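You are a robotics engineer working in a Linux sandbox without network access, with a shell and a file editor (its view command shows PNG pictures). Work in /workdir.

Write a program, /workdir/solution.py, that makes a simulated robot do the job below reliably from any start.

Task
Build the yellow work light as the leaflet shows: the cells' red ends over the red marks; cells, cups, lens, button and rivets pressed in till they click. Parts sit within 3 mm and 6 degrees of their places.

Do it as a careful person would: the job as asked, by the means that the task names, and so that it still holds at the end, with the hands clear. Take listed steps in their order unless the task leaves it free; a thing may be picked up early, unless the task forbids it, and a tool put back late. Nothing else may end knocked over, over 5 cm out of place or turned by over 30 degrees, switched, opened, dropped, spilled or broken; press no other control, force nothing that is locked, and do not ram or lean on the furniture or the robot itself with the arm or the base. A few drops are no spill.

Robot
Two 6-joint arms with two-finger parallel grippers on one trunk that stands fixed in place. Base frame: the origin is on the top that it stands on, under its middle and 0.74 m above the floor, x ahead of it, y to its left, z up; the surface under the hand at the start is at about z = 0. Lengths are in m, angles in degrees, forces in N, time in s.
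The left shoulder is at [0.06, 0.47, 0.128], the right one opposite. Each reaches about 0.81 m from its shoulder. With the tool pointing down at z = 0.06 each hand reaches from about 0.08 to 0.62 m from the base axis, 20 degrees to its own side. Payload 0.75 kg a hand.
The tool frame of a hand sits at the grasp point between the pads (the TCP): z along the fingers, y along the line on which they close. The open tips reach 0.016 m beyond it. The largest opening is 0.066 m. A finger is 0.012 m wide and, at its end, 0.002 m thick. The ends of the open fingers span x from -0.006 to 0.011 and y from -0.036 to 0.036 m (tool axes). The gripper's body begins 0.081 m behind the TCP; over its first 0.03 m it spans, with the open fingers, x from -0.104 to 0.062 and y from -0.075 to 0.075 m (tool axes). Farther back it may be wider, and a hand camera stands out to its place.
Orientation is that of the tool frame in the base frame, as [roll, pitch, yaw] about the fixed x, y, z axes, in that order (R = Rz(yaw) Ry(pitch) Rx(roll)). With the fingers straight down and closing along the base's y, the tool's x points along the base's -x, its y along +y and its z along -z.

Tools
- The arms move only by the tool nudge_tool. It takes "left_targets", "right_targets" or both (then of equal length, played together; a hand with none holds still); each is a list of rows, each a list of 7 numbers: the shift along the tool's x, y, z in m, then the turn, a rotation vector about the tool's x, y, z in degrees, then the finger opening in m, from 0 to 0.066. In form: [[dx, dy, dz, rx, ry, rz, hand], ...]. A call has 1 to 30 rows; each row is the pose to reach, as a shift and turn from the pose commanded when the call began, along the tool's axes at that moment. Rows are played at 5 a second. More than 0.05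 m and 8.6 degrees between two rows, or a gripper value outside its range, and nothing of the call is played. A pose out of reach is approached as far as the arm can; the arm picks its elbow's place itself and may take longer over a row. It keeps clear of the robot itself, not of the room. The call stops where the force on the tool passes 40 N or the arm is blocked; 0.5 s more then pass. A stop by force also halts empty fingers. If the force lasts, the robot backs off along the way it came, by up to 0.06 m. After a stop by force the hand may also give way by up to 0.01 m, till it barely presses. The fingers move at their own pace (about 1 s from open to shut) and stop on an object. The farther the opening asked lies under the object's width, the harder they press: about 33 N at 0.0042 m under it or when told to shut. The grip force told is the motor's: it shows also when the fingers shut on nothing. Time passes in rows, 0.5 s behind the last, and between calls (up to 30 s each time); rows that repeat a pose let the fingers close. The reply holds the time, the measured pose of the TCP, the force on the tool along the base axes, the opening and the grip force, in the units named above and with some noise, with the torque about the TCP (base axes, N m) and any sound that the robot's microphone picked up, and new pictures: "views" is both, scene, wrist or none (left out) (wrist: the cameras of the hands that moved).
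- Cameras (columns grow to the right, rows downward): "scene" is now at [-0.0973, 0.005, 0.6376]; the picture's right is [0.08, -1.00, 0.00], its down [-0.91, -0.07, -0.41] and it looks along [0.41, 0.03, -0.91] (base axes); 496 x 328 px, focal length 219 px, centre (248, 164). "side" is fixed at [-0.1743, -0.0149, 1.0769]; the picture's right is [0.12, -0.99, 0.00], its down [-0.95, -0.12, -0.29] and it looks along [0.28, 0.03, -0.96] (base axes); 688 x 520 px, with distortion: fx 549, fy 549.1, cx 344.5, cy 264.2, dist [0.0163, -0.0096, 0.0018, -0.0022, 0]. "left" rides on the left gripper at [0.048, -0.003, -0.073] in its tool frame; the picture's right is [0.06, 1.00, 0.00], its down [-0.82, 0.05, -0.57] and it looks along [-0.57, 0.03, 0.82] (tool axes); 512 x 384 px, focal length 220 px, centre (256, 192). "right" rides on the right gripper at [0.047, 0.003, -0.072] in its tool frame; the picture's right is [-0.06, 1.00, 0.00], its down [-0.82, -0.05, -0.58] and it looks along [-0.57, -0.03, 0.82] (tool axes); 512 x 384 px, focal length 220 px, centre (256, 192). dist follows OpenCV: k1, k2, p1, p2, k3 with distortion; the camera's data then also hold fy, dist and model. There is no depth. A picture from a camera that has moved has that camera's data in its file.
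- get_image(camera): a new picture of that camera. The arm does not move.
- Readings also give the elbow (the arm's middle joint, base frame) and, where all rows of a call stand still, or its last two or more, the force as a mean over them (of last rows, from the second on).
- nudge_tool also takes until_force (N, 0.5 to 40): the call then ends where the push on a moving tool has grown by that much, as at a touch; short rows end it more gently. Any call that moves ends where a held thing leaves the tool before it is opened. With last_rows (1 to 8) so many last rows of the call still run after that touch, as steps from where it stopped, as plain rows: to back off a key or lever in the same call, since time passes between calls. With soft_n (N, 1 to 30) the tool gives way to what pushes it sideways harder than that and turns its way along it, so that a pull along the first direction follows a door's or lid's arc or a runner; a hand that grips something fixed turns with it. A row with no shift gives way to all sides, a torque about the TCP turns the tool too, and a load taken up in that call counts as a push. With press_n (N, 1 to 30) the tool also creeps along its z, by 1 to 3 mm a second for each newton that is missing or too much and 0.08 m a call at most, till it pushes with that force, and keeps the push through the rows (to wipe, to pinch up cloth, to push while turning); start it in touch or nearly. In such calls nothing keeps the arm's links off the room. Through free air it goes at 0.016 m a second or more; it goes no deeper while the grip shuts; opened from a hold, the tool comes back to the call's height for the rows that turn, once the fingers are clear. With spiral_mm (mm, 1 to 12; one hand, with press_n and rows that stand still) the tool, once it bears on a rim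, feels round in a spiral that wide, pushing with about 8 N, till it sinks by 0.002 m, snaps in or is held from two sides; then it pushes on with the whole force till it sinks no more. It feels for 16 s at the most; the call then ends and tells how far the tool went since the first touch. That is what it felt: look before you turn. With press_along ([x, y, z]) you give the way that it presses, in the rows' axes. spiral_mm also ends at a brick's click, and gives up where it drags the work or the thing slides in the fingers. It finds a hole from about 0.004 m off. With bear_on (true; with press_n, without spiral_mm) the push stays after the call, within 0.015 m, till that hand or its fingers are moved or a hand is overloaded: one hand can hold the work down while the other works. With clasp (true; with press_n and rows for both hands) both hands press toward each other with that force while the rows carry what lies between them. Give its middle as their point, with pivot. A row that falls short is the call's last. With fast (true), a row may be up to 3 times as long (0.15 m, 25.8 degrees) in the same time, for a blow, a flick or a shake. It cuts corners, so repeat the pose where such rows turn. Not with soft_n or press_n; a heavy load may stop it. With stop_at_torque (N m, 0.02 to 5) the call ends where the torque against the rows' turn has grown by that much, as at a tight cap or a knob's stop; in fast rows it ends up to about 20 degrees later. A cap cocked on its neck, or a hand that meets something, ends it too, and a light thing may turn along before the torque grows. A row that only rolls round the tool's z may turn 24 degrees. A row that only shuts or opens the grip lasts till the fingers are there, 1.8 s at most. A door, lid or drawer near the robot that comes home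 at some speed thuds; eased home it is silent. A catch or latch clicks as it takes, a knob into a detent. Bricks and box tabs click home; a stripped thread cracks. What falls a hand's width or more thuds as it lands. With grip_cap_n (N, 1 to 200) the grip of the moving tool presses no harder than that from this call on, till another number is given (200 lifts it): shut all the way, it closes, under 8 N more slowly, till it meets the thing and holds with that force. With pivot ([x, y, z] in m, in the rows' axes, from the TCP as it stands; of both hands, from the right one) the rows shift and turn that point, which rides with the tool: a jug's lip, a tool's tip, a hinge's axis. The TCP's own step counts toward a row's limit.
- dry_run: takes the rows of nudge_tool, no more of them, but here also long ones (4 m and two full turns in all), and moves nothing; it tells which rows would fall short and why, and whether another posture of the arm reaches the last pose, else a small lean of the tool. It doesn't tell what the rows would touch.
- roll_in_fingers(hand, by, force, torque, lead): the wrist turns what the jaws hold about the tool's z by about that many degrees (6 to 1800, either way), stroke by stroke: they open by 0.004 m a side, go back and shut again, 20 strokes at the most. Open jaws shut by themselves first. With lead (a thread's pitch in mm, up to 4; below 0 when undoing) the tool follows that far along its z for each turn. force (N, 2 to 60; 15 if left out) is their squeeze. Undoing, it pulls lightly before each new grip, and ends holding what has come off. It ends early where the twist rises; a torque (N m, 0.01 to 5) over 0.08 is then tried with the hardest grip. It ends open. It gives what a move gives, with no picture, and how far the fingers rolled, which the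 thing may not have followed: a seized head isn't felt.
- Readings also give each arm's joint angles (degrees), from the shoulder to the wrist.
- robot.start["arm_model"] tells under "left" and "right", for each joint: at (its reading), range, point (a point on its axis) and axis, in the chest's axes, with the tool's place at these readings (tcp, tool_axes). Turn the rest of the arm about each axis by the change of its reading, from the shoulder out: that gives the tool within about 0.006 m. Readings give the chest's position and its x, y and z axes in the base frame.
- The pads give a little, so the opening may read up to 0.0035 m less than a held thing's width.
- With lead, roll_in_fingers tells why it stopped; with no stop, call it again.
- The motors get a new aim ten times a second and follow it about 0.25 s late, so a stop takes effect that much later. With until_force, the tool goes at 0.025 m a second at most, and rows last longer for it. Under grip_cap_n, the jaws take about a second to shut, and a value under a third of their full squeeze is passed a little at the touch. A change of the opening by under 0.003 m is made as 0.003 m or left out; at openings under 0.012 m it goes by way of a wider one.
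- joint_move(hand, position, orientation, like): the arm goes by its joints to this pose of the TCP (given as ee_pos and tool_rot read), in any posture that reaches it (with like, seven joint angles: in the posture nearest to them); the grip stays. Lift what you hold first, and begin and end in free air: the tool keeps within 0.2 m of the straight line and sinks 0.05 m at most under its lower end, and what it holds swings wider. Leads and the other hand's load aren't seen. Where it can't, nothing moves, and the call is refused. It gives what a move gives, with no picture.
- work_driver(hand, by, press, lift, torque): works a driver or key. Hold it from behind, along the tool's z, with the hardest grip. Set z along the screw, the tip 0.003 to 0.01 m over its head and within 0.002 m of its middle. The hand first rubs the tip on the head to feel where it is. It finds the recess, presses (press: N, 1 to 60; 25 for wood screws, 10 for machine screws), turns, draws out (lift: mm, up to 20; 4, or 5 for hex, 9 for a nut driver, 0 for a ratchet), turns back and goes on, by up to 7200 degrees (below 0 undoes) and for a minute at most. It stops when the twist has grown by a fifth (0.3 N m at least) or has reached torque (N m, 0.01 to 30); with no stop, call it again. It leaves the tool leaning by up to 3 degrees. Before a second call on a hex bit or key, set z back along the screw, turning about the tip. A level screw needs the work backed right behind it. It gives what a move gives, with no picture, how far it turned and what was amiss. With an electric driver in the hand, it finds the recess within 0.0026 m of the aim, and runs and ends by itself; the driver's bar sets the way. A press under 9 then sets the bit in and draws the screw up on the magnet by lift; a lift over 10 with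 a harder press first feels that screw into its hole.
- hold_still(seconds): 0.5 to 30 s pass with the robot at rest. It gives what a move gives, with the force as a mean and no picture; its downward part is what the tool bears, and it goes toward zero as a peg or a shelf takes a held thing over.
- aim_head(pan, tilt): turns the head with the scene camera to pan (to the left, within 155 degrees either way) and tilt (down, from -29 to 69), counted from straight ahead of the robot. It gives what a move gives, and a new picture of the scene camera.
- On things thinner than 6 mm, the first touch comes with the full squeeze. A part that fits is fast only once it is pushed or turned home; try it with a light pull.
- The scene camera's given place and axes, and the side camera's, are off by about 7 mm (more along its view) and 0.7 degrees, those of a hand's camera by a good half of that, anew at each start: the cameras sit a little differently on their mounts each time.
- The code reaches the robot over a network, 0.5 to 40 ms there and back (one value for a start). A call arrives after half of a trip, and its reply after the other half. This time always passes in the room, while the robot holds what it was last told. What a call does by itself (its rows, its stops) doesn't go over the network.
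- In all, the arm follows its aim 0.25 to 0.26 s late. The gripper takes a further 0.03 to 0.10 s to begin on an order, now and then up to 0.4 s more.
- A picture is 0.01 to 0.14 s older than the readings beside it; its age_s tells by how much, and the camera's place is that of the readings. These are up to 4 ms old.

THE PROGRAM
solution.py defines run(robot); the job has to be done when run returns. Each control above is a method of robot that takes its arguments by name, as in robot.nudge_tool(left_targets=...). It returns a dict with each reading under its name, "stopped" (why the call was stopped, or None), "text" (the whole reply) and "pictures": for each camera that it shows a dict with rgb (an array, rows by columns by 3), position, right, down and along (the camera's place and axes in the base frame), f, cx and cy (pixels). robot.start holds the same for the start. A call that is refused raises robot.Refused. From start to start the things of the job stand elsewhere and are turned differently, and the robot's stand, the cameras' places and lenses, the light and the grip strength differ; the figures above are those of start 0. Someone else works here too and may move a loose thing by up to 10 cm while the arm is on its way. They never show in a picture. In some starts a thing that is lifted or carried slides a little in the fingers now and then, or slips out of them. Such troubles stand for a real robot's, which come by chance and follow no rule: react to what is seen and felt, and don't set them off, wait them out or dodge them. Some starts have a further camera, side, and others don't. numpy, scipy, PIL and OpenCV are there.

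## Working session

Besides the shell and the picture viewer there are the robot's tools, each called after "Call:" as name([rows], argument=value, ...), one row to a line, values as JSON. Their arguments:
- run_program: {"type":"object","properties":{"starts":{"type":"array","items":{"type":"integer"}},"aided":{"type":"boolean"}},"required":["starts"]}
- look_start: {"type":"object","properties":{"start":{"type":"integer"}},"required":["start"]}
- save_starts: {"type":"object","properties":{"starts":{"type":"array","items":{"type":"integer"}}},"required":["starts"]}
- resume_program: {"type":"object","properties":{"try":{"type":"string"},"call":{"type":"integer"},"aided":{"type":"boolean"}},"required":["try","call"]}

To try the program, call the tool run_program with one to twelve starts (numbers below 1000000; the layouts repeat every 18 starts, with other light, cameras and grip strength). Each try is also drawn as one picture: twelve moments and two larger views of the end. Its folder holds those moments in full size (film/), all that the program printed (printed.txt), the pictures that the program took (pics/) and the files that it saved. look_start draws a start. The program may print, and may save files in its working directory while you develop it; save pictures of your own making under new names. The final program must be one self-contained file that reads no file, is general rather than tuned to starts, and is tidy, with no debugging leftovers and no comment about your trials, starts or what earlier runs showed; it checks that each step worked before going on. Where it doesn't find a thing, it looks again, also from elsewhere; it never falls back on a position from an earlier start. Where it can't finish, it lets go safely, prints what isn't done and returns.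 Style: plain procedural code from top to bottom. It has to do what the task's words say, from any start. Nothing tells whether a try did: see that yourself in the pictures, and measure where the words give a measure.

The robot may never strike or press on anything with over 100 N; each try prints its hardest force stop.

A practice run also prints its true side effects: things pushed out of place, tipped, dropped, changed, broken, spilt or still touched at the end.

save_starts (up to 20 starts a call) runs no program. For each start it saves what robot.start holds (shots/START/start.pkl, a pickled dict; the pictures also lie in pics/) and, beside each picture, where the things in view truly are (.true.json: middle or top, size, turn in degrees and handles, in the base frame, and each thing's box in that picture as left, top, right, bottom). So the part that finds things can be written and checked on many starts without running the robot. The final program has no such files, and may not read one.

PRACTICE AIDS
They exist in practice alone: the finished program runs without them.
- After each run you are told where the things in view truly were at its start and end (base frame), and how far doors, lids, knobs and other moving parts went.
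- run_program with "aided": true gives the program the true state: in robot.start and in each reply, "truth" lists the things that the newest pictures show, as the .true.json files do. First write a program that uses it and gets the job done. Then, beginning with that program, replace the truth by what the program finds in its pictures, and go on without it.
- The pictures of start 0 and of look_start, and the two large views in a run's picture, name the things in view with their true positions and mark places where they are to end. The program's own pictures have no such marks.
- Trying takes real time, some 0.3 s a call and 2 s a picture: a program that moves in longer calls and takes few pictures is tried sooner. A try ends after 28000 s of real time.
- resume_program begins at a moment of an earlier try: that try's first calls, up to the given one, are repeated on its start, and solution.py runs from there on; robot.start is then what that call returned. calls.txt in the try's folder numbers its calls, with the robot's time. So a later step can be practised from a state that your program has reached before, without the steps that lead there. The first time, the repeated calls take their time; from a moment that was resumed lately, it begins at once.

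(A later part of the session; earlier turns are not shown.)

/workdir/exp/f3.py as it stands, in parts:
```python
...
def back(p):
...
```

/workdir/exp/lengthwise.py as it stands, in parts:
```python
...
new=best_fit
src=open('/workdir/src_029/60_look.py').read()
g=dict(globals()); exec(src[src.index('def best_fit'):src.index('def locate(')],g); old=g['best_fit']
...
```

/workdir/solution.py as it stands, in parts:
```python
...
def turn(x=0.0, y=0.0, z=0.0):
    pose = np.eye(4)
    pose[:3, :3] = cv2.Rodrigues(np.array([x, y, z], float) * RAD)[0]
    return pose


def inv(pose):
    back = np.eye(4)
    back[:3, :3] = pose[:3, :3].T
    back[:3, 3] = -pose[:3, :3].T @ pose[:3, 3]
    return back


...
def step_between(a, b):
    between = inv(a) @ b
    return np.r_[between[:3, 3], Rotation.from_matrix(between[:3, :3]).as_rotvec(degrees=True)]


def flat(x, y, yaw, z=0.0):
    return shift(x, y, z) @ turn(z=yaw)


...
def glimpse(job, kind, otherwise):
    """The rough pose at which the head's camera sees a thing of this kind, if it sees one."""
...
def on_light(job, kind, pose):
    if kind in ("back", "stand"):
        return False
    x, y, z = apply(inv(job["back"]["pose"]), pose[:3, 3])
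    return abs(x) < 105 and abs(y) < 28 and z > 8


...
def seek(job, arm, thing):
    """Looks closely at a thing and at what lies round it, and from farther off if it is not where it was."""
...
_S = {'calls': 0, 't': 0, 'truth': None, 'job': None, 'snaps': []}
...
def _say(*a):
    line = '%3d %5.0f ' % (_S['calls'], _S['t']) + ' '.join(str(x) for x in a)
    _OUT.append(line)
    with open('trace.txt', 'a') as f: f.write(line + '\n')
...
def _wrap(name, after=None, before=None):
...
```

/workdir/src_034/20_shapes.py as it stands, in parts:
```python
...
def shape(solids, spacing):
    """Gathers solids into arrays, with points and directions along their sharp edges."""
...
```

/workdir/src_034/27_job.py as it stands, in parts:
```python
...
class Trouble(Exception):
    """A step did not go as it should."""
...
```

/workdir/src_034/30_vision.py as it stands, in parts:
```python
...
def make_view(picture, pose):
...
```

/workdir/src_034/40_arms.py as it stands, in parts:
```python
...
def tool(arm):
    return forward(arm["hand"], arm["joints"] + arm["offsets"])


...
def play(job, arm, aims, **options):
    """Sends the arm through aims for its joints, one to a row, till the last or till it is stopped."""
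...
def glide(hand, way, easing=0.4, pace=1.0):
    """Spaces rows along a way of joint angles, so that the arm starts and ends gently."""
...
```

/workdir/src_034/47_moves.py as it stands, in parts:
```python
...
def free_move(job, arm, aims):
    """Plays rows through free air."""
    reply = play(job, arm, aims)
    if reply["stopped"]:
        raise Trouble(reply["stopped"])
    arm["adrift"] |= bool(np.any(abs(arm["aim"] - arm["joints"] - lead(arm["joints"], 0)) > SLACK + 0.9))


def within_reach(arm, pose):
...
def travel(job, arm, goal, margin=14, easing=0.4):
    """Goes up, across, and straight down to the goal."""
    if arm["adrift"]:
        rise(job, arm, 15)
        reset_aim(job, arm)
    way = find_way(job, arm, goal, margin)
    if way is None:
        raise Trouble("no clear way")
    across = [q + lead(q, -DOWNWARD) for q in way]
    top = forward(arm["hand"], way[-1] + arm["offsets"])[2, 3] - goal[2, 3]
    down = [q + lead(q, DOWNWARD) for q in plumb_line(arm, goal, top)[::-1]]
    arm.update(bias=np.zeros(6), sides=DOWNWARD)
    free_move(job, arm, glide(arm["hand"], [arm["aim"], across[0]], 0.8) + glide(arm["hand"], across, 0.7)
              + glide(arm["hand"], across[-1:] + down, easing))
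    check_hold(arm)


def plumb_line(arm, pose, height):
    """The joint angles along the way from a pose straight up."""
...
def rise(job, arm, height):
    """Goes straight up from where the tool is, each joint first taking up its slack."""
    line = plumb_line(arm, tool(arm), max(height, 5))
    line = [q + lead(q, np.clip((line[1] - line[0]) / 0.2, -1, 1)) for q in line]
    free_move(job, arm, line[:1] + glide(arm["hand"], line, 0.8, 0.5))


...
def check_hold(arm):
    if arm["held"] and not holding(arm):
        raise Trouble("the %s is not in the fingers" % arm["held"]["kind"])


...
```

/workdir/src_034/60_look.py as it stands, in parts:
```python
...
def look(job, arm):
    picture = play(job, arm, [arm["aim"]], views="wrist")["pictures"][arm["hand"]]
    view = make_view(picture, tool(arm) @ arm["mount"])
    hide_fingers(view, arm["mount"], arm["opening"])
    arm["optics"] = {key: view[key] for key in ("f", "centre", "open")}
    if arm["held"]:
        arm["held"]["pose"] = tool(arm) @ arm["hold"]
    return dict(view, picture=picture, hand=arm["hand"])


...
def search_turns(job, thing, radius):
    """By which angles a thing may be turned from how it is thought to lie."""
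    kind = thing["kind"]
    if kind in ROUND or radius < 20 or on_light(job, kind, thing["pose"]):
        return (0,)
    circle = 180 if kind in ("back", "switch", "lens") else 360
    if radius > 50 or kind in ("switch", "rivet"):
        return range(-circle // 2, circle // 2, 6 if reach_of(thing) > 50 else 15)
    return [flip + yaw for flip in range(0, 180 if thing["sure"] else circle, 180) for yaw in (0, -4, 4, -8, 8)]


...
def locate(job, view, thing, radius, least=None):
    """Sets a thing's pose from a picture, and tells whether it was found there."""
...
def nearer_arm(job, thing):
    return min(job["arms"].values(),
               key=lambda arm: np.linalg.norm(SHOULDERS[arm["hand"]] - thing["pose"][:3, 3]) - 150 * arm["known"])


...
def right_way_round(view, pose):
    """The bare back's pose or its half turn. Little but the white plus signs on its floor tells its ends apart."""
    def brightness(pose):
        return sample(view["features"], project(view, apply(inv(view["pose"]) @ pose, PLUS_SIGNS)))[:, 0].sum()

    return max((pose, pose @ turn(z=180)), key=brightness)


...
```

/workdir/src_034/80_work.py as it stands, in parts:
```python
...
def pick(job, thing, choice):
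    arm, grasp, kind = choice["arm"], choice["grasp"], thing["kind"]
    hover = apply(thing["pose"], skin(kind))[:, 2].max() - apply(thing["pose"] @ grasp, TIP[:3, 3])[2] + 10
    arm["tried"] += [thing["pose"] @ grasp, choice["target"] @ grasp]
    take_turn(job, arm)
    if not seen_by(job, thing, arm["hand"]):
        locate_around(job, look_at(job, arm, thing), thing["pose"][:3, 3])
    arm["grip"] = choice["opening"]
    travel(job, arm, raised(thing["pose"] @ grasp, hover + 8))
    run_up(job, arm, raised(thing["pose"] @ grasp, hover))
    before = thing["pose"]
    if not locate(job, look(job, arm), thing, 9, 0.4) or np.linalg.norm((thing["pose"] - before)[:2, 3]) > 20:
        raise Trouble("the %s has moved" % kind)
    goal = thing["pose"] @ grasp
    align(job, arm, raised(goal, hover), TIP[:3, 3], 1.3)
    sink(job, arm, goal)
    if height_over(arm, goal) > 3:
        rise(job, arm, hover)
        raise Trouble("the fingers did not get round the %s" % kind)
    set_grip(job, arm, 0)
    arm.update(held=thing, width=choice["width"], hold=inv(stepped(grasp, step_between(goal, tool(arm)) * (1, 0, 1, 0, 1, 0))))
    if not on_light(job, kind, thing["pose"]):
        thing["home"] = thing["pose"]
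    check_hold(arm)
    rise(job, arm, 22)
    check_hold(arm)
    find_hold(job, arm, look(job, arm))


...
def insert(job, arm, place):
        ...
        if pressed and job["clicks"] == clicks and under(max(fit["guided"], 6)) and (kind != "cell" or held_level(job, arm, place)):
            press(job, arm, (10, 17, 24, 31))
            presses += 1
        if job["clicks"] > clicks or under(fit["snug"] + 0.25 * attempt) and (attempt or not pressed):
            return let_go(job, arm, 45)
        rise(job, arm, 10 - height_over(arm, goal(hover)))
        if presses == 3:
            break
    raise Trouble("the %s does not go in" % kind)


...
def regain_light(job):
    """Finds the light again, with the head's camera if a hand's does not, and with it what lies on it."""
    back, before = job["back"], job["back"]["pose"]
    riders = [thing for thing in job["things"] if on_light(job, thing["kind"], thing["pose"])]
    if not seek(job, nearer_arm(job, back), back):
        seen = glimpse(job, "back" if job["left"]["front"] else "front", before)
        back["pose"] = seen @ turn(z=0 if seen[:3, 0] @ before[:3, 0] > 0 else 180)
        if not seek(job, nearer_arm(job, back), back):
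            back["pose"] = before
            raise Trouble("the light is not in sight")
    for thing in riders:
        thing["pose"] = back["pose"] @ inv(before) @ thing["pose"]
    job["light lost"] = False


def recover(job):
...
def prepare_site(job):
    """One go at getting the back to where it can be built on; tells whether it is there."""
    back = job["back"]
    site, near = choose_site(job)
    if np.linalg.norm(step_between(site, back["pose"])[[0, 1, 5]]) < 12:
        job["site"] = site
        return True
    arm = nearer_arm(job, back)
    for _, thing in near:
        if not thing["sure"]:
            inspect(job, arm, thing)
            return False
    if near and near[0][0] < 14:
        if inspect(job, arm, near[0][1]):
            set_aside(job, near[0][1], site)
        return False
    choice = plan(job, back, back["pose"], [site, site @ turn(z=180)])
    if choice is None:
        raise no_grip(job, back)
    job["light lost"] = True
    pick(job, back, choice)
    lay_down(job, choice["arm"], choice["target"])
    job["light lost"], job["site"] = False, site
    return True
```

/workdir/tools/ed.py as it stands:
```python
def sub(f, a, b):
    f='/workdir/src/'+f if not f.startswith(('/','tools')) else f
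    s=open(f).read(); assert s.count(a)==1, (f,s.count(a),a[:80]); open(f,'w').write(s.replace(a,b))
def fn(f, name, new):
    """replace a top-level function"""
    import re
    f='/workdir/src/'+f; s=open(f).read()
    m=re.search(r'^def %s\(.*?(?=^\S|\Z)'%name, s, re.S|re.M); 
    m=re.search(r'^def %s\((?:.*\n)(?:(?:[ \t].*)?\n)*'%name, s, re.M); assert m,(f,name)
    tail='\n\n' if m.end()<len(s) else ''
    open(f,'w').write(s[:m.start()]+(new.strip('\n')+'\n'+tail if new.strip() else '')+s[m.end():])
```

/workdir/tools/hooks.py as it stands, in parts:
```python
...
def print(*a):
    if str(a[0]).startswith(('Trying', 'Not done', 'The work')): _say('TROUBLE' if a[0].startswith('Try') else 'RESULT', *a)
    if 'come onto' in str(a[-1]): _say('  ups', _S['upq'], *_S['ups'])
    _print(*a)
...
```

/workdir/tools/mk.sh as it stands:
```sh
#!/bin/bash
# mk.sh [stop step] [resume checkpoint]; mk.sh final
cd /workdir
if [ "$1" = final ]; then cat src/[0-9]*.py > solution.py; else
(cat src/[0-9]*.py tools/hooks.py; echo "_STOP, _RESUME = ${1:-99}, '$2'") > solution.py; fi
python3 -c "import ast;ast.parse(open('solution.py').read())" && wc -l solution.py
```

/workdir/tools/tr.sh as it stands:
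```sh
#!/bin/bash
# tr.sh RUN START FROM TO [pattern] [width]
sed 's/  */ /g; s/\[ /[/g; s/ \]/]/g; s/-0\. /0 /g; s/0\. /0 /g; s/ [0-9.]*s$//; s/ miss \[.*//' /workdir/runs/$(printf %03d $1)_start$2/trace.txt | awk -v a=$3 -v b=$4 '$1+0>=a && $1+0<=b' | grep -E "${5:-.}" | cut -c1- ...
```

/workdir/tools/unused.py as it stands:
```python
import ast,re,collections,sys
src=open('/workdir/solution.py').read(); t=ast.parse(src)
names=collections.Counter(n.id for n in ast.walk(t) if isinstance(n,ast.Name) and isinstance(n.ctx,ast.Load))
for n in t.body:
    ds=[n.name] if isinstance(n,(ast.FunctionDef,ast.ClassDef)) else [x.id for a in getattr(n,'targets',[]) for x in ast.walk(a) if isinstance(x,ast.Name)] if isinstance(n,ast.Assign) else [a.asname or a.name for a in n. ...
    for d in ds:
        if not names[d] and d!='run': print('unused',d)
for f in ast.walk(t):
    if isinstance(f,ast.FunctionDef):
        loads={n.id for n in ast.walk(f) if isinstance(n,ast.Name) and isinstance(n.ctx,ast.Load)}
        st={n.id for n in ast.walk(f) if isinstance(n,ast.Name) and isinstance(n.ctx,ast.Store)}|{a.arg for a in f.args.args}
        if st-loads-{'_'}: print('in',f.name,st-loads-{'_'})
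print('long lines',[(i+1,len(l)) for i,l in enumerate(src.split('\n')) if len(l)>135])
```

View /workdir/v/a.png

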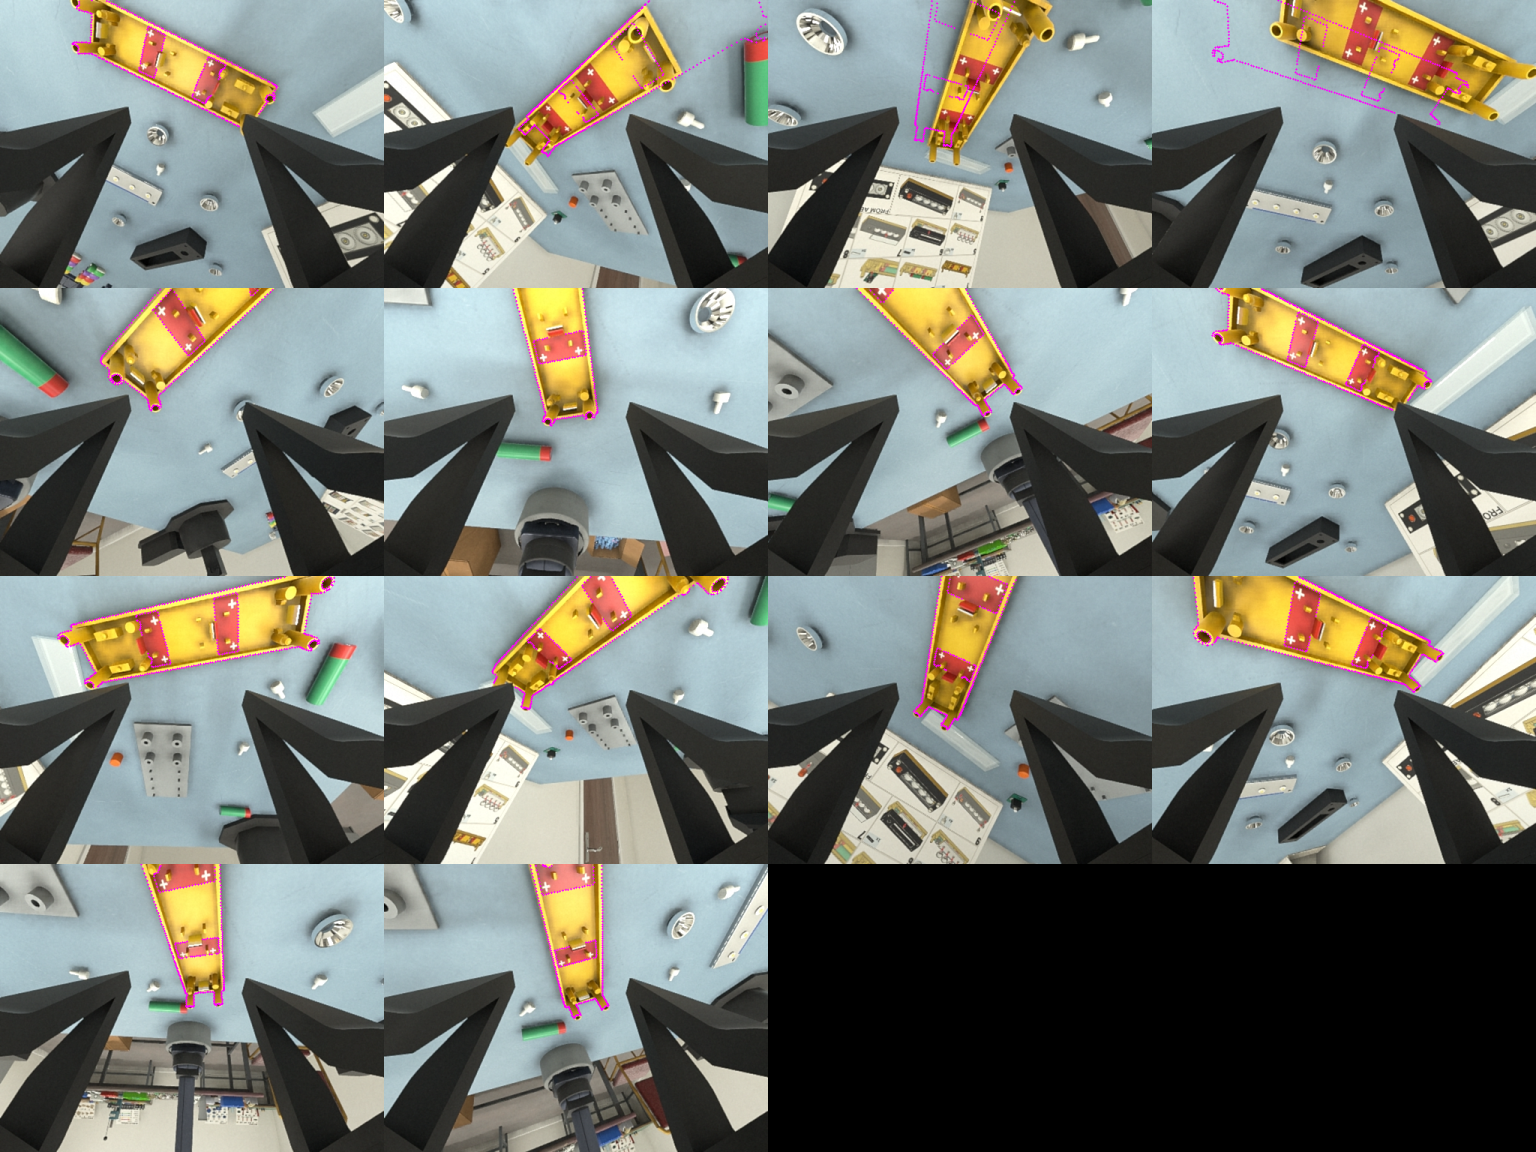

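```bash
cd /workdir; python3 - <<'E'
import cv2,glob,re,numpy as np
def pics(run,a,b):
    fs=sorted(glob.glob('runs/%s/pics/*_[lr]*.png'%run),key=lambda f:int(f.split('/')[-1].split('_')[0]))
    return [f for f in fs if a<=int(f.split('/')[-1].split('_')[0])<=b]
fs=pics('034_start7210',233,262)[:4]+pics('034_start7206',88,160)
print([f.split('/')[-1][:-4] for f in fs])
ims=[]
for f in fs[:20]:
    im=cv2.resize(cv2.imread(f),(384,288),interpolation=cv2.INTER_AREA); cv2.putText(im,f.split('/')[1][-4:]+' '+f.split('/')[-1][:-4],(3,14),0,0.5,(0,255,255),1); ims.append(im)
while len(ims)%4: ims.append(0*ims[0])
cv2.imwrite('v/a.png',np.vstack([np.hstack(ims[i:i+4]) for i in range(0,len(ims),4)]))
E
```

```text
['233_right', '236_right', '245_right', '248_right', '089_right', '091_right', '094_right', '098_right', '102_left', '121_left', '130_left', '133_left', '136_left', '147_left', '152_left', '155_left']
```

View /workdir/v/a.png

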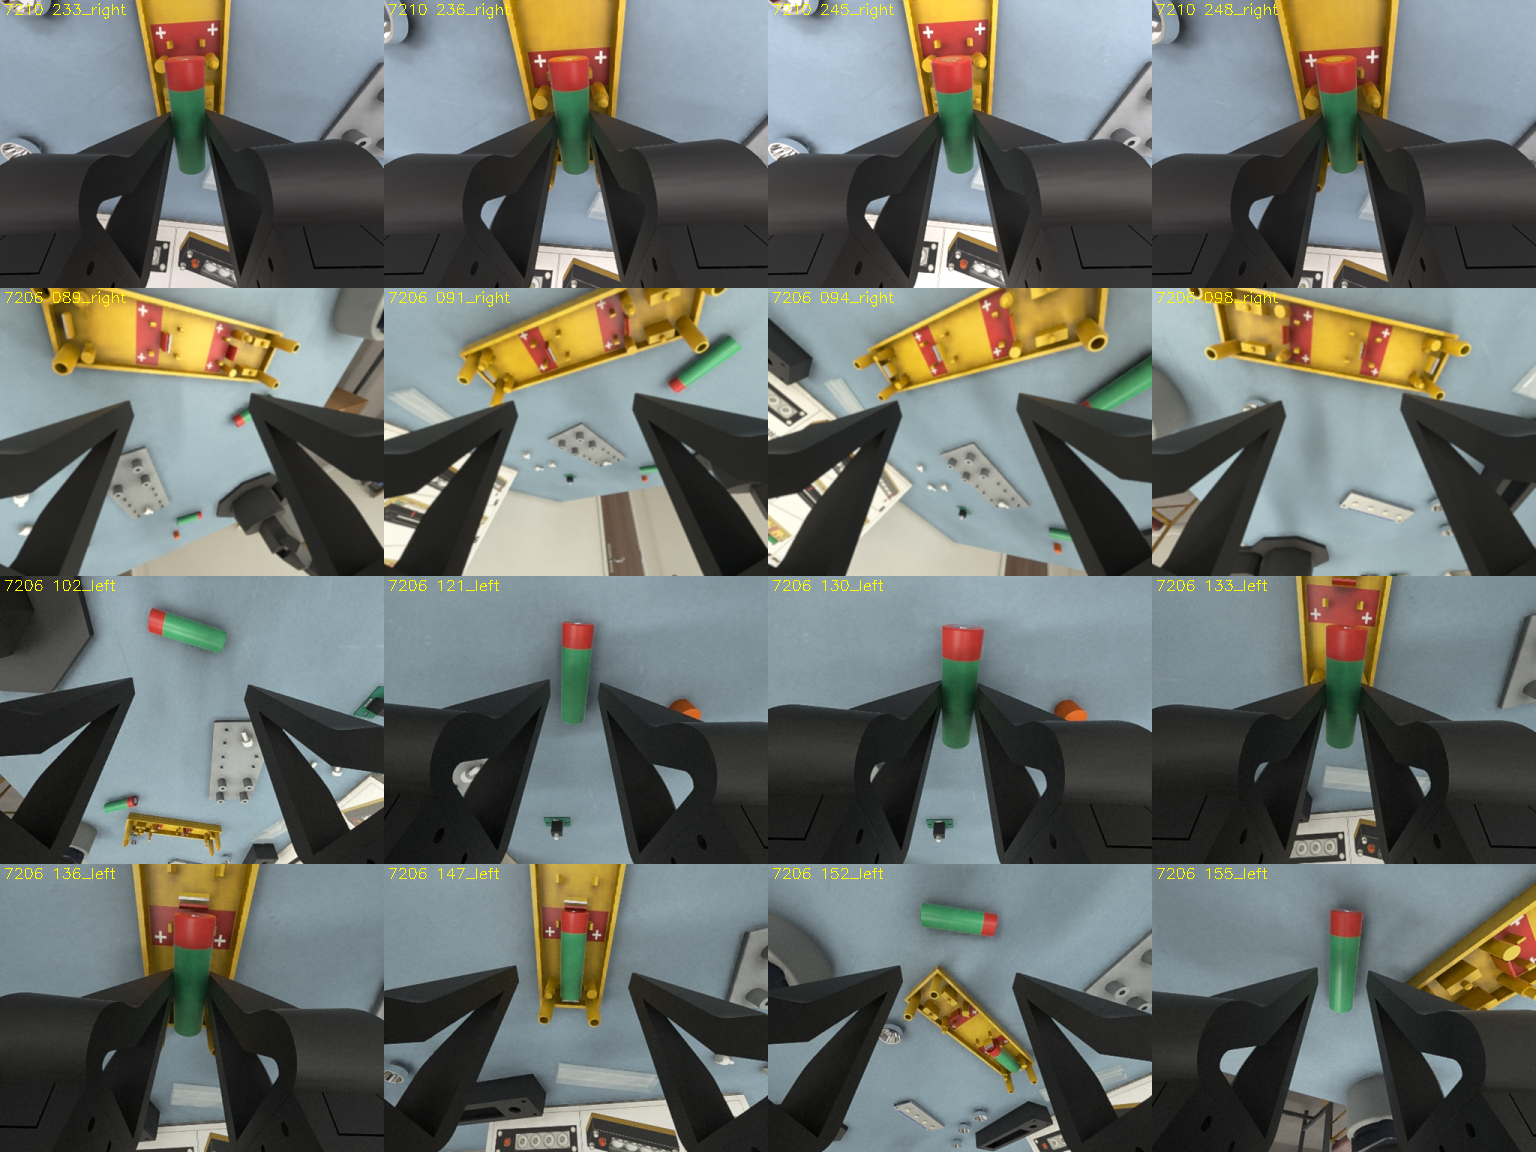

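```bash
cd /workdir; ls runs/034_start7206/pics/*.png | sed 's/.*\///; s/.png//' | sort -n | awk -F_ '$1>130 && $1<250' | tr '\n' ' '; sed -n 118,150p runs/034_start7206/calls.txt | tr '\n' ';'; echo; grep -h "DONE cell" runs/0{29,30,31,33}_start*/trace.txt | sed 's/.*| //' | grep -o 'cell\[[^]]*\] y[-0-9]* t[0-9]*' | sed 's/cell\[//; s/\]//' | awk '{print $3, $5}' | sort | uniq -c | sort -k2 -n | tr '\n' ';'; echo; tools/tr.sh 35 7206 0 200 'sink|press|DONE|level|hold|track' 220 | tail -22
python3 - <<'E'
import cv2,numpy as np
ims=[]
for n,b in (('147_left',(180,20,340,220)),('152_left',(230,170,390,330))):
    im=cv2.imread('runs/034_start7206/pics/%s.png'%n)[b[1]:b[3],b[0]:b[2]]; ims.append(cv2.resize(im,(int(im.shape[1]*700/im.shape[0]),700),interpolation=cv2.INTER_CUBIC))
cv2.imwrite('v/a.png',np.hstack(ims))
E
```

```text
133_left 136_left 147_left 152_left 155_left 164_left 168_left 171_left 182_left 185_left 188_left 196_left 199_left 202_left 211_left 216_right 219_right 224_right 226_right 228_right 231_right 239_right 241_right 244_right 118 215.4 s nudge_tool;119 217.0 s nudge_tool;120 218.3 s nudge_tool;121 220.5 s nudge_tool;122 221.2 s nudge_tool;123 222.5 s nudge_tool;124 223.2 s joint_move;125 226.2 s nudge_tool;126 226.9 s nudge_tool;127 232.0 s nudge_tool;128 234.4 s nudge_tool;129 235.1 s nudge_tool;130 236.5 s nudge_tool;131 237.8 s nudge_tool;132 239.2 s nudge_tool;133 240.5 s nudge_tool;134 241.8 s nudge_tool;135 243.0 s nudge_tool;136 244.1 s nudge_tool;137 244.9 s nudge_tool;138 248.4 s nudge_tool;139 251.5 s nudge_tool;140 252.2 s nudge_tool;141 254.6 s nudge_tool;142 257.0 s nudge_tool;143 257.7 s nudge_tool;144 260.2 s nudge_tool;145 261.5 s nudge_tool;146 262.9 s nudge_tool;147 264.2 s nudge_tool;148 265.5 s nudge_tool;149 266.9 s nudge_tool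;150 268.9 s nudge_tool;
      1 13. t100;      1 13. t12;      1 13. t33;      1 13. t38;      1 13. t41;      1 13. t5;      1 13. t67;      1 13. t7;      2 13. t154;      2 13. t63;      3 13. t9;      3 13. t95;      4 13. t135;      4 13. t3;      4 13. t4;      4 13. t8;      5 13. t11;      5 13. t62;      5 13. t68;      6 13. t10;      7 13. t2;      7 13. t6;     20 13. t1;     23 13. t0;      2 14. t138;      3 14. t6;      4 14. t12;      4 14. t2;      4 14. t9;      6 14. t0;      7 14. t1;      2 15. t3;
 42 89 sink 0.1,0.1,42.2/4 0.8,-0.2,36.3/4 1.0,-0.3,30.1/4 0.9,0.4,23.4/6 0.5,1.2,16.5/4 1.1,0.4,9.9/4 0.5,1.0,3.2/5 0.6,1.3,-1.4/3
 45 93 hold True step [0.1 0.1 0.1 0.1 0 0.] open 55.7
 48 100 hold True step [0 0 0 0 0 0.] open 55.7
 52 107 sink 0.4,1.1,4.0/4 0.2,-0.1,1.8/7 0.2,-0.1,1.8/12
 89 186 sink 0.1,0.0,18.4/6 -0.1,-0.1,12.4/6 0.1,0.2,6.2/4 0.9,0.2,1.5/6 1.1,0.3,-0.7/5
 92 189 hold True step [0.1 0 -0.1 0 0 -0.1] open 16.9
 97 200 hold True step [0 0 -0.1 0 0 0.] open 16.9
 97 200 track [-0.1 -0.3 -0.1 0 0 -0.1]
105 214 sink -0.0,-0.6,14.6/4 -0.3,-0.4,10.2/4 -0.3,-0.3,8.4/10 -0.2,-0.3,4.5/9 -0.4,-0.3,2.3/12
109 219 track [0 0.2 0.1 0 0 -0.]
109 219 DONE cell by hand [0.3 0.1 0.2] back [0.236, 0.039, 0.022] 166.0 | cell[-58.9 0.8 13.] y-1 t0
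118 236 sink 0.2,0.3,18.0/5 0.6,0.2,11.7/6 0.4,0.1,6.0/4 0.6,0.7,0.5/5
121 239 hold True step [0.3 0 0.1 0 0.1 -0.2] open 16.9
127 252 hold True step [0 -0.1 0 0 0.1 0.2] open 16.9
127 252 track [0 -0.3 -0.1 0 0.1 0.]
131 258 sink 0.2,0.6,12.9/3 0.1,-0.4,9.3/8 -0.1,-0.5,5.9/10 0.1,-0.6,2.1/13
135 264 track [-0.5 0.6 0.2 0 0 0.1]
135 264 DONE cell by hand [0.2 0 -0.1] back [0.236, 0.038, 0.022] 166.0 | cell[-58.7 -0.2 13.] y-1 t0; cell[13.6 -0.7 13.] y0 t0
```

View /workdir/v/a.png

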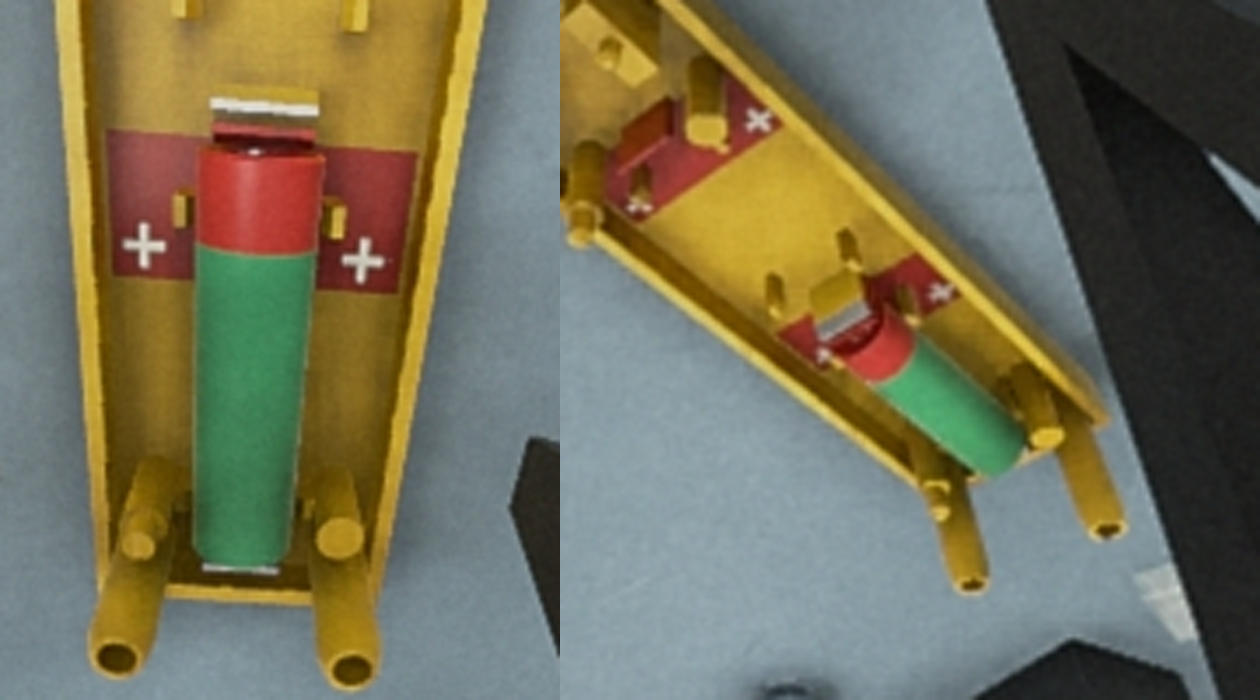

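```bash
cd /workdir; python3 - <<'E'
exec(open('/workdir/tools/ed.py').read())
sub('47_moves.py','''    """Plays rows through free air."""
    reply = play(job, arm, aims)
    if reply["stopped"]:
        raise Trouble(reply["stopped"])
''','''    """Plays rows through free air."""
    check_hold(arm)
    reply = play(job, arm, aims)
    if reply["stopped"]:
        raise Trouble(reply["stopped"])
    check_hold(arm)
''')
sub('47_moves.py','''              + glide(arm["hand"], across[-1:] + down, easing))
    check_hold(arm)
''','''              + glide(arm["hand"], across[-1:] + down, easing))
''')
sub('60_look.py','''    view = make_view(picture, tool(arm) @ arm["mount"])
    hide_fingers''','''    check_hold(arm)
    view = make_view(picture, tool(arm) @ arm["mount"])
    hide_fingers''')
sub('60_look.py','''    circle = 180 if kind in ("back", "switch", "lens") else 360
''','''    circle = 180 if kind in ("switch", "lens") or kind == "back" and thing["sure"] else 360
''')
sub('80_work.py','''    check_hold(arm)
    rise(job, arm, 22)
    check_hold(arm)
''','''    rise(job, arm, 22)
''')
sub('80_work.py','''            break
    raise Trouble("the %s does not go in" % kind)''','''            break
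    job["light lost"] = True
    raise Trouble("the %s does not go in" % kind)''')
sub('80_work.py','''            raise Trouble("the light is not in sight")
    for thing in riders:''','''            raise Trouble("the light is not in sight")
    if "solids" not in back:
        view = look(job, nearer_arm(job, back))
        back["pose"] = right_way_round(view, back["pose"])
        locate(job, view, back, 10)
    for thing in riders:''')
E
grep -n "check_hold" src/*.py; sed -n '/^def regain_light/,/^def recover/p' src/80_work.py; cat exp/flip4.py | head -40
```

```text
src/47_moves.py:22:    check_hold(arm)
src/47_moves.py:26:    check_hold(arm)
src/47_moves.py:165:def check_hold(arm):
src/60_look.py:21:    check_hold(arm)
src/80_work.py:182:        check_hold(arm)
def regain_light(job):
    """Finds the light again, with the head's camera if a hand's does not, and with it what lies on it."""
    back, before = job["back"], job["back"]["pose"]
    riders = [thing for thing in job["things"] if on_light(job, thing["kind"], thing["pose"])]
    if not seek(job, nearer_arm(job, back), back):
        seen = glimpse(job, "back" if job["left"]["front"] else "front", before)
        back["pose"] = seen @ turn(z=0 if seen[:3, 0] @ before[:3, 0] > 0 else 180)
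        if not seek(job, nearer_arm(job, back), back):
            back["pose"] = before
            raise Trouble("the light is not in sight")
    if "solids" not in back:
        view = look(job, nearer_arm(job, back))
        back["pose"] = right_way_round(view, back["pose"])
        locate(job, view, back, 10)
    for thing in riders:
        thing["pose"] = back["pose"] @ inv(before) @ thing["pose"]
    job["light lost"] = False


def recover(job):
import sys,re
__name__='x'
exec(open('/workdir/tools/snap.py').read())
part=int(sys.argv[1])
for k,d in enumerate(sorted(glob.glob('/workdir/runs/02[1-47]_*'))):
    if k%2!=part or not os.path.exists(d+'/snaps.pkl'): continue
    tr=open(d+'/trace.txt').read().split('\n')
    for kind,name in (('front','light front'),('strip','strip'),('cell','cell')):
      for l in [l for l in tr if re.search(r'fit %s r28 s0.[5-9]'%kind,l)][:1]:
        job,arm,view=snap(d,int(l.split()[0]))
        x,y,z,yaw=map(float,re.search(r'at \[([^\]]*)\]',l).group(1).split())
        T=view['truth']; T=T['things'] if isinstance(T,dict) else T; t=[t for t in T if name in t['name'] and np.hypot(t['centre'][0]*1000-x,t['centre'][1]*1000-y)<30]
        m=[]
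        for flip in (0,180):
            p=flat(x,y,yaw+flip,z)@lying(kind); p=slide(view,SHAPES[kind],p,6)[1]
            m.append(merit(refine(view,SHAPES[kind],p,resting(job,kind,p),(),REACHES)))
        print(kind,'%.2f'%(m[1]/m[0]),os.path.basename(d),l.split()[0],'off %.0f'%wrap(yaw-t[0]['yaw']) if t else '',flush=True)
```

```bash
cd /workdir; python3 - <<'E'
exec(open('/workdir/tools/ed.py').read())
fn('80_work.py','regain_light','''def regain_light(job):
    """Finds the light again, with the head's camera if a hand's does not, and with it what lies on it."""
    back, before, arm = job["back"], job["back"]["pose"], nearer_arm(job, job["back"])
    riders = [thing for thing in job["things"] if on_light(job, thing["kind"], thing["pose"])]
    if not seek(job, arm, back):
        seen = glimpse(job, "back" if job["left"]["front"] else "front", before)
        back["pose"] = seen @ turn(z=0 if seen[:3, 0] @ before[:3, 0] > 0 else 180)
        arm = nearer_arm(job, back)
        if not seek(job, arm, back):
            back["pose"] = before
            raise Trouble("the light is not in sight")
    if "solids" not in back:
        view = look(job, arm)
        back["pose"] = right_way_round(view, back["pose"])
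        locate(job, view, back, 10)
    for thing in riders:
        thing["pose"] = back["pose"] @ inv(before) @ thing["pose"]
    job["light lost"] = False
''')
E
cat > tools/fault_flip.py <<'E'
_rng = np.random.default_rng(1)
def _flip_test(job, kind, seat):
    if any(a['held'] for a in job['arms'].values()) or _S.get('flipped') is seat: return
    _S['flipped'] = seat
    back = job['back']; good = back['pose']
    back.update(pose=good @ flat(*_rng.uniform(-25, 25, 2), 180 * _rng.integers(0, 2) + _rng.uniform(-8, 8)), sure=False)
    given = step_between(good, back['pose'])[[0, 1, 5]]
    try: regain_light(job)
    except Trouble as t: _say('FLIP trouble', t)
    off = step_between(good, back['pose'])
    _say('FLIP', kind, 'given', given, 'off', off)
    if np.linalg.norm(off) > 10: back.update(pose=good, sure=True)
    job['light lost'] = False
_wrap('fit_part', None, _flip_test)
E
tools/mk.sh; cat tools/fault_flip.py >> solution.py; OMP_NUM_THREADS=1 python3 tools/unused.py
```

```text
2209 solution.py
unused _copy
unused _os
unused _NAMES
in _look {'b'}
in _plan {'job', 'targets', 'b'}
in _run_up {'job', 'r', 'b'}
in _sink_before {'job', 'arm'}
in _sink_after {'job', 'r', 'b'}
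in _press_before {'job'}
in _press_after {'arm', 'job', 'r', 'b'}
long lines [(2110, 145), (2111, 292), (2114, 139), (2121, 180), (2142, 161), (2147, 275), (2148, 204), (2149, 138), (2150, 251), (2152, 235), (2155, 237), (2158, 202), (2159, 148), (2160, 261), (2168, 161), (2174, 164)]
```

Call:
run_program(starts=[7300,7301,7302,7303], aided=true)

```text
start 7300: the program ran to its end; ended at 1219 s after 701 calls; force stops 0; side effects: none; picture: runs/037_start7300/film.png
truly, at the start (base frame, m): work light back middle [0.335, -0.045, 0.022], turned -93.0 degrees; switch board middle [0.464, 0.26, 0.012], turned -71.0 degrees; lamp strip middle [0.268, -0.268, 0.006], turned -167.0 degrees; work light front middle [0.442, -0.385, 0.017], turned 80.0 degrees; lithium cell middle [0.154, 0.342, 0.009], turned 174.0 degrees; lithium cell middle [0.199, -0.001, 0.009], turned -108.0 degrees; beam cup middle [0.265, -0.13, 0.008], turned -53.0 degrees; beam cup middle [0.402, -0.175, 0.008], turned 106.0 degrees; beam cup middle [0.562, -0.34, 0.008], turned -62.0 degrees; beam cup middle [0.312, -0.394, 0.008], turned -140.0 degrees; bar lens middle [0.407, 0.089, 0.006], turned 85.0 degrees; rubber button middle [0.373, 0.191, 0.009], turned -77.0 degrees; push rivet middle [0.157, 0.062, 0.006], turned -137.0 degrees; push rivet middle [0.178, 0.16, 0.006], turned 166.0 degrees; push rivet middle [0.302, -0.189, 0.006], turned -135.0 degrees; push rivet middle [0.188, -0.173, 0.006], turned 143.0 degrees
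truly, at the end (base frame, m): work light back middle [0.24, -0.035, 0.022], turned 14.0 degrees; switch board middle [0.312, -0.017, 0.034], turned 14.0 degrees; lamp strip middle [0.224, -0.039, 0.025], turned 14.0 degrees; work light front middle [0.241, -0.035, 0.031], turned 14.0 degrees; lithium cell middle [0.254, -0.032, 0.013], turned 14.0 degrees; lithium cell middle [0.183, -0.049, 0.013], turned 14.0 degrees; beam cup middle [0.208, -0.043, 0.036], turned 66.0 degrees; beam cup middle [0.241, -0.035, 0.036], turned 105.0 degrees; beam cup middle [0.274, -0.026, 0.036], turned -33.0 degrees; beam cup middle [0.175, -0.051, 0.036], turned 39.0 degrees; bar lens middle [0.224, -0.039, 0.051], turned 14.0 degrees; rubber button middle [0.312, -0.017, 0.049], turned -11.0 degrees; push rivet middle [0.329, 0.006, 0.046], turned 162.0 degrees; push rivet middle [0.143, -0.04, 0.046], turned -120.0 degrees; push rivet middle [0.338, -0.031, 0.046], turned -48.0 degrees; push rivet middle [0.152, -0.077, 0.046], turned -115.0 degrees
Trying again: the button has moved
The work light is built.
685  1219 END cpu 49

start 7301: the program ran to its end; ended at 1365 s after 773 calls; force stops 0; side effects: none; picture: runs/037_start7301/film.png
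truly, at the start (base frame, m): work light back middle [0.338, -0.051, 0.022], turned -85.0 degrees; switch board middle [0.461, 0.311, 0.012], turned 123.0 degrees; lamp strip middle [0.186, -0.275, 0.006], turned 172.0 degrees; work light front middle [0.289, -0.452, 0.017], turned -143.0 degrees; lithium cell middle [0.401, 0.082, 0.009], turned 92.0 degrees; lithium cell middle [0.094, 0.266, 0.009], turned 34.0 degrees; beam cup middle [0.232, -0.004, 0.008], turned 4.0 degrees; beam cup middle [0.177, -0.031, 0.008], turned -150.0 degrees; beam cup middle [0.53, -0.405, 0.008], turned 71.0 degrees; beam cup middle [0.248, -0.151, 0.008], turned -26.0 degrees; bar lens middle [0.472, 0.067, 0.006], turned -87.0 degrees; rubber button middle [0.272, -0.036, 0.009], turned -96.0 degrees; push rivet middle [0.467, -0.093, 0.006], turned 72.0 degrees; push rivet middle [0.126, 0.033, 0.006], turned -105.0 degrees; push rivet middle [0.21, 0.102, 0.006], turned 142.0 degrees; parts stand middle [0.298, 0.21, 0.011], turned -90.0 degrees
truly, at the end (base frame, m): work light back middle [0.233, 0.04, 0.022], turned -14.0 degrees; switch board middle [0.305, 0.022, 0.034], turned -14.0 degrees; lamp strip middle [0.216, 0.044, 0.025], turned -14.0 degrees; work light front middle [0.233, 0.04, 0.031], turned -14.0 degrees; lithium cell middle [0.247, 0.036, 0.013], turned -14.0 degrees; lithium cell middle [0.176, 0.054, 0.013], turned -14.0 degrees; beam cup middle [0.167, 0.057, 0.036], turned 93.0 degrees; beam cup middle [0.233, 0.04, 0.036], turned -119.0 degrees; beam cup middle [0.266, 0.031, 0.036], turned 71.0 degrees; beam cup middle [0.2, 0.048, 0.036], turned 64.0 degrees; bar lens middle [0.217, 0.044, 0.051], turned 166.0 degrees; rubber button middle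 [0.305, 0.022, 0.049], turned -34.0 degrees; push rivet middle [0.331, 0.034, 0.046], turned -44.0 degrees; push rivet middle [0.136, 0.045, 0.046], turned 120.0 degrees; push rivet middle [0.145, 0.082, 0.046], turned 35.0 degrees; push rivet middle [0.322, -0.002, 0.046], turned 48.0 degrees
Trying again: the switch has moved
Trying again: stopped in row 6 (right hand): the held thing left the tool; the commanded pose is now the measured one
The work light is built.
737  1365 END cpu 59

start 7302: the program ran to its end; ended at 1432 s after 781 calls; force stops 0; side effects: none; picture: runs/037_start7302/film.png
truly, at the start (base frame, m): work light back middle [0.353, 0.195, 0.022], turned -97.0 degrees; switch board middle [0.423, 0.002, 0.012], turned -27.0 degrees; lamp strip middle [0.335, -0.019, 0.006], turned 86.0 degrees; work light front middle [0.43, -0.2, 0.017], turned -171.0 degrees; lithium cell middle [0.229, 0.545, 0.009], turned 158.0 degrees; lithium cell middle [0.474, 0.285, 0.009], turned 57.0 degrees; beam cup middle [0.176, 0.039, 0.008], turned -48.0 degrees; beam cup middle [0.449, 0.198, 0.008], turned 109.0 degrees; beam cup middle [0.485, -0.035, 0.008], turned 90.0 degrees; beam cup middle [0.257, -0.26, 0.008], turned -178.0 degrees; bar lens middle [0.272, 0.21, 0.006], turned 95.0 degrees; rubber button middle [0.368, 0.496, 0.009], turned 47.0 degrees; push rivet middle [0.424, 0.36, 0.006], turned -151.0 degrees; push rivet middle [0.504, 0.162, 0.006], turned 66.0 degrees; push rivet middle [0.24, 0.064, 0.006], turned 141.0 degrees; push rivet middle [0.465, 0.069, 0.006], turned 106.0 degrees
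truly, at the end (base frame, m): work light back middle [0.243, -0.035, 0.022], turned 14.0 degrees; switch board middle [0.315, -0.017, 0.034], turned 14.0 degrees; lamp strip middle [0.227, -0.039, 0.025], turned 14.0 degrees; work light front middle [0.244, -0.036, 0.031], turned 14.0 degrees; lithium cell middle [0.186, -0.05, 0.013], turned 14.0 degrees; lithium cell middle [0.257, -0.032, 0.013], turned 14.0 degrees; beam cup middle [0.211, -0.043, 0.036], turned -122.0 degrees; beam cup middle [0.244, -0.035, 0.036], turned 124.0 degrees; beam cup middle [0.277, -0.026, 0.036], turned 76.0 degrees; beam cup middle [0.178, -0.052, 0.036], turned -24.0 degrees; bar lens middle [0.227, -0.04, 0.051], turned 14.0 degrees; rubber button middle [0.315, -0.017, 0.049], turned 17.0 degrees; push rivet middle [0.155, -0.077, 0.046], turned -161.0 degrees; push rivet middle [0.341, -0.03, 0.046], turned 44.0 degrees; push rivet middle [0.145, -0.04, 0.046], turned -120.0 degrees; push rivet middle [0.332, 0.007, 0.046], turned 46.0 degrees
Trying again: stopped in row 3 (left hand): the held thing left the tool; the commanded pose is now the measured one
Trying again: stopped in row 1 (left hand): the held thing left the tool; the commanded pose is now the measured one
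Trying again: the button has moved
The work light is built.
761  1432 END cpu 93

start 7303: the program ran to its end; ended at 1399 s after 880 calls; force stops 0; side effects: none; picture: runs/037_start7303/film.png
truly, at the start (base frame, m): work light back middle [0.142, 0.129, 0.022], turned -106.0 degrees; switch board middle [-0.018, 0.191, 0.012], turned 32.0 degrees; lamp strip middle [0.186, -0.163, 0.006], turned -61.0 degrees; work light front middle [0.391, -0.254, 0.017], turned 40.0 degrees; lithium cell middle [0.36, 0.271, 0.009], turned 28.0 degrees; lithium cell middle [0.242, 0.332, 0.014], turned 149.0 degrees; beam cup middle [0.209, -0.393, 0.008], turned 160.0 degrees; beam cup middle [0.252, 0.166, 0.008], turned -151.0 degrees; beam cup middle [0.356, -0.072, 0.008], turned -80.0 degrees; beam cup middle [0.014, -0.088, 0.008], turned 72.0 degrees; bar lens middle [0.335, 0.037, 0.006], turned -155.0 degrees; rubber button middle [-0.018, 0.282, 0.009], turned 97.0 degrees; push rivet middle [0.47, 0.395, 0.006], turned -113.0 degrees; push rivet middle [0.422, 0.229, 0.006], turned 23.0 degrees; push rivet middle [0.345, 0.113, 0.006], turned -61.0 degrees; push rivet middle [0.33, 0.201, 0.006], turned 93.0 degrees
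truly, at the end (base frame, m): work light back middle [0.242, 0.035, 0.022], turned 165.0 degrees; switch board middle [0.17, 0.055, 0.034], turned -15.0 degrees; lamp strip middle [0.259, 0.031, 0.025], turned 165.0 degrees; work light front middle [0.242, 0.035, 0.031], turned 165.0 degrees; lithium cell middle [0.228, 0.039, 0.013], turned 165.0 degrees; lithium cell middle [0.299, 0.019, 0.014], turned 165.0 degrees; beam cup middle [0.308, 0.017, 0.036], turned 114.0 degrees; beam cup middle [0.275, 0.026, 0.036], turned -121.0 degrees; beam cup middle [0.209, 0.044, 0.036], turned 23.0 degrees; beam cup middle [0.242, 0.035, 0.036], turned 133.0 degrees; bar lens middle [0.258, 0.03, 0.051], turned 165.0 degrees; rubber button middle [0.17, 0.055, 0.049], turned 7.0 degrees; push rivet middle [0.329, -0.009, 0.046], turned -47.0 degrees; push rivet middle [0.34, 0.028, 0.046], turned 78.0 degrees; push rivet middle [0.154, 0.079, 0.046], turned 15.0 degrees; push rivet middle [0.144, 0.042, 0.046], turned 151.0 degrees
Trying again: stopped in row 7 (left hand): the held thing left the tool; the commanded pose is now the measured one
Trying again: the rivet cannot be gripped
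The work light is built.
725  1399 END cpu 132
```

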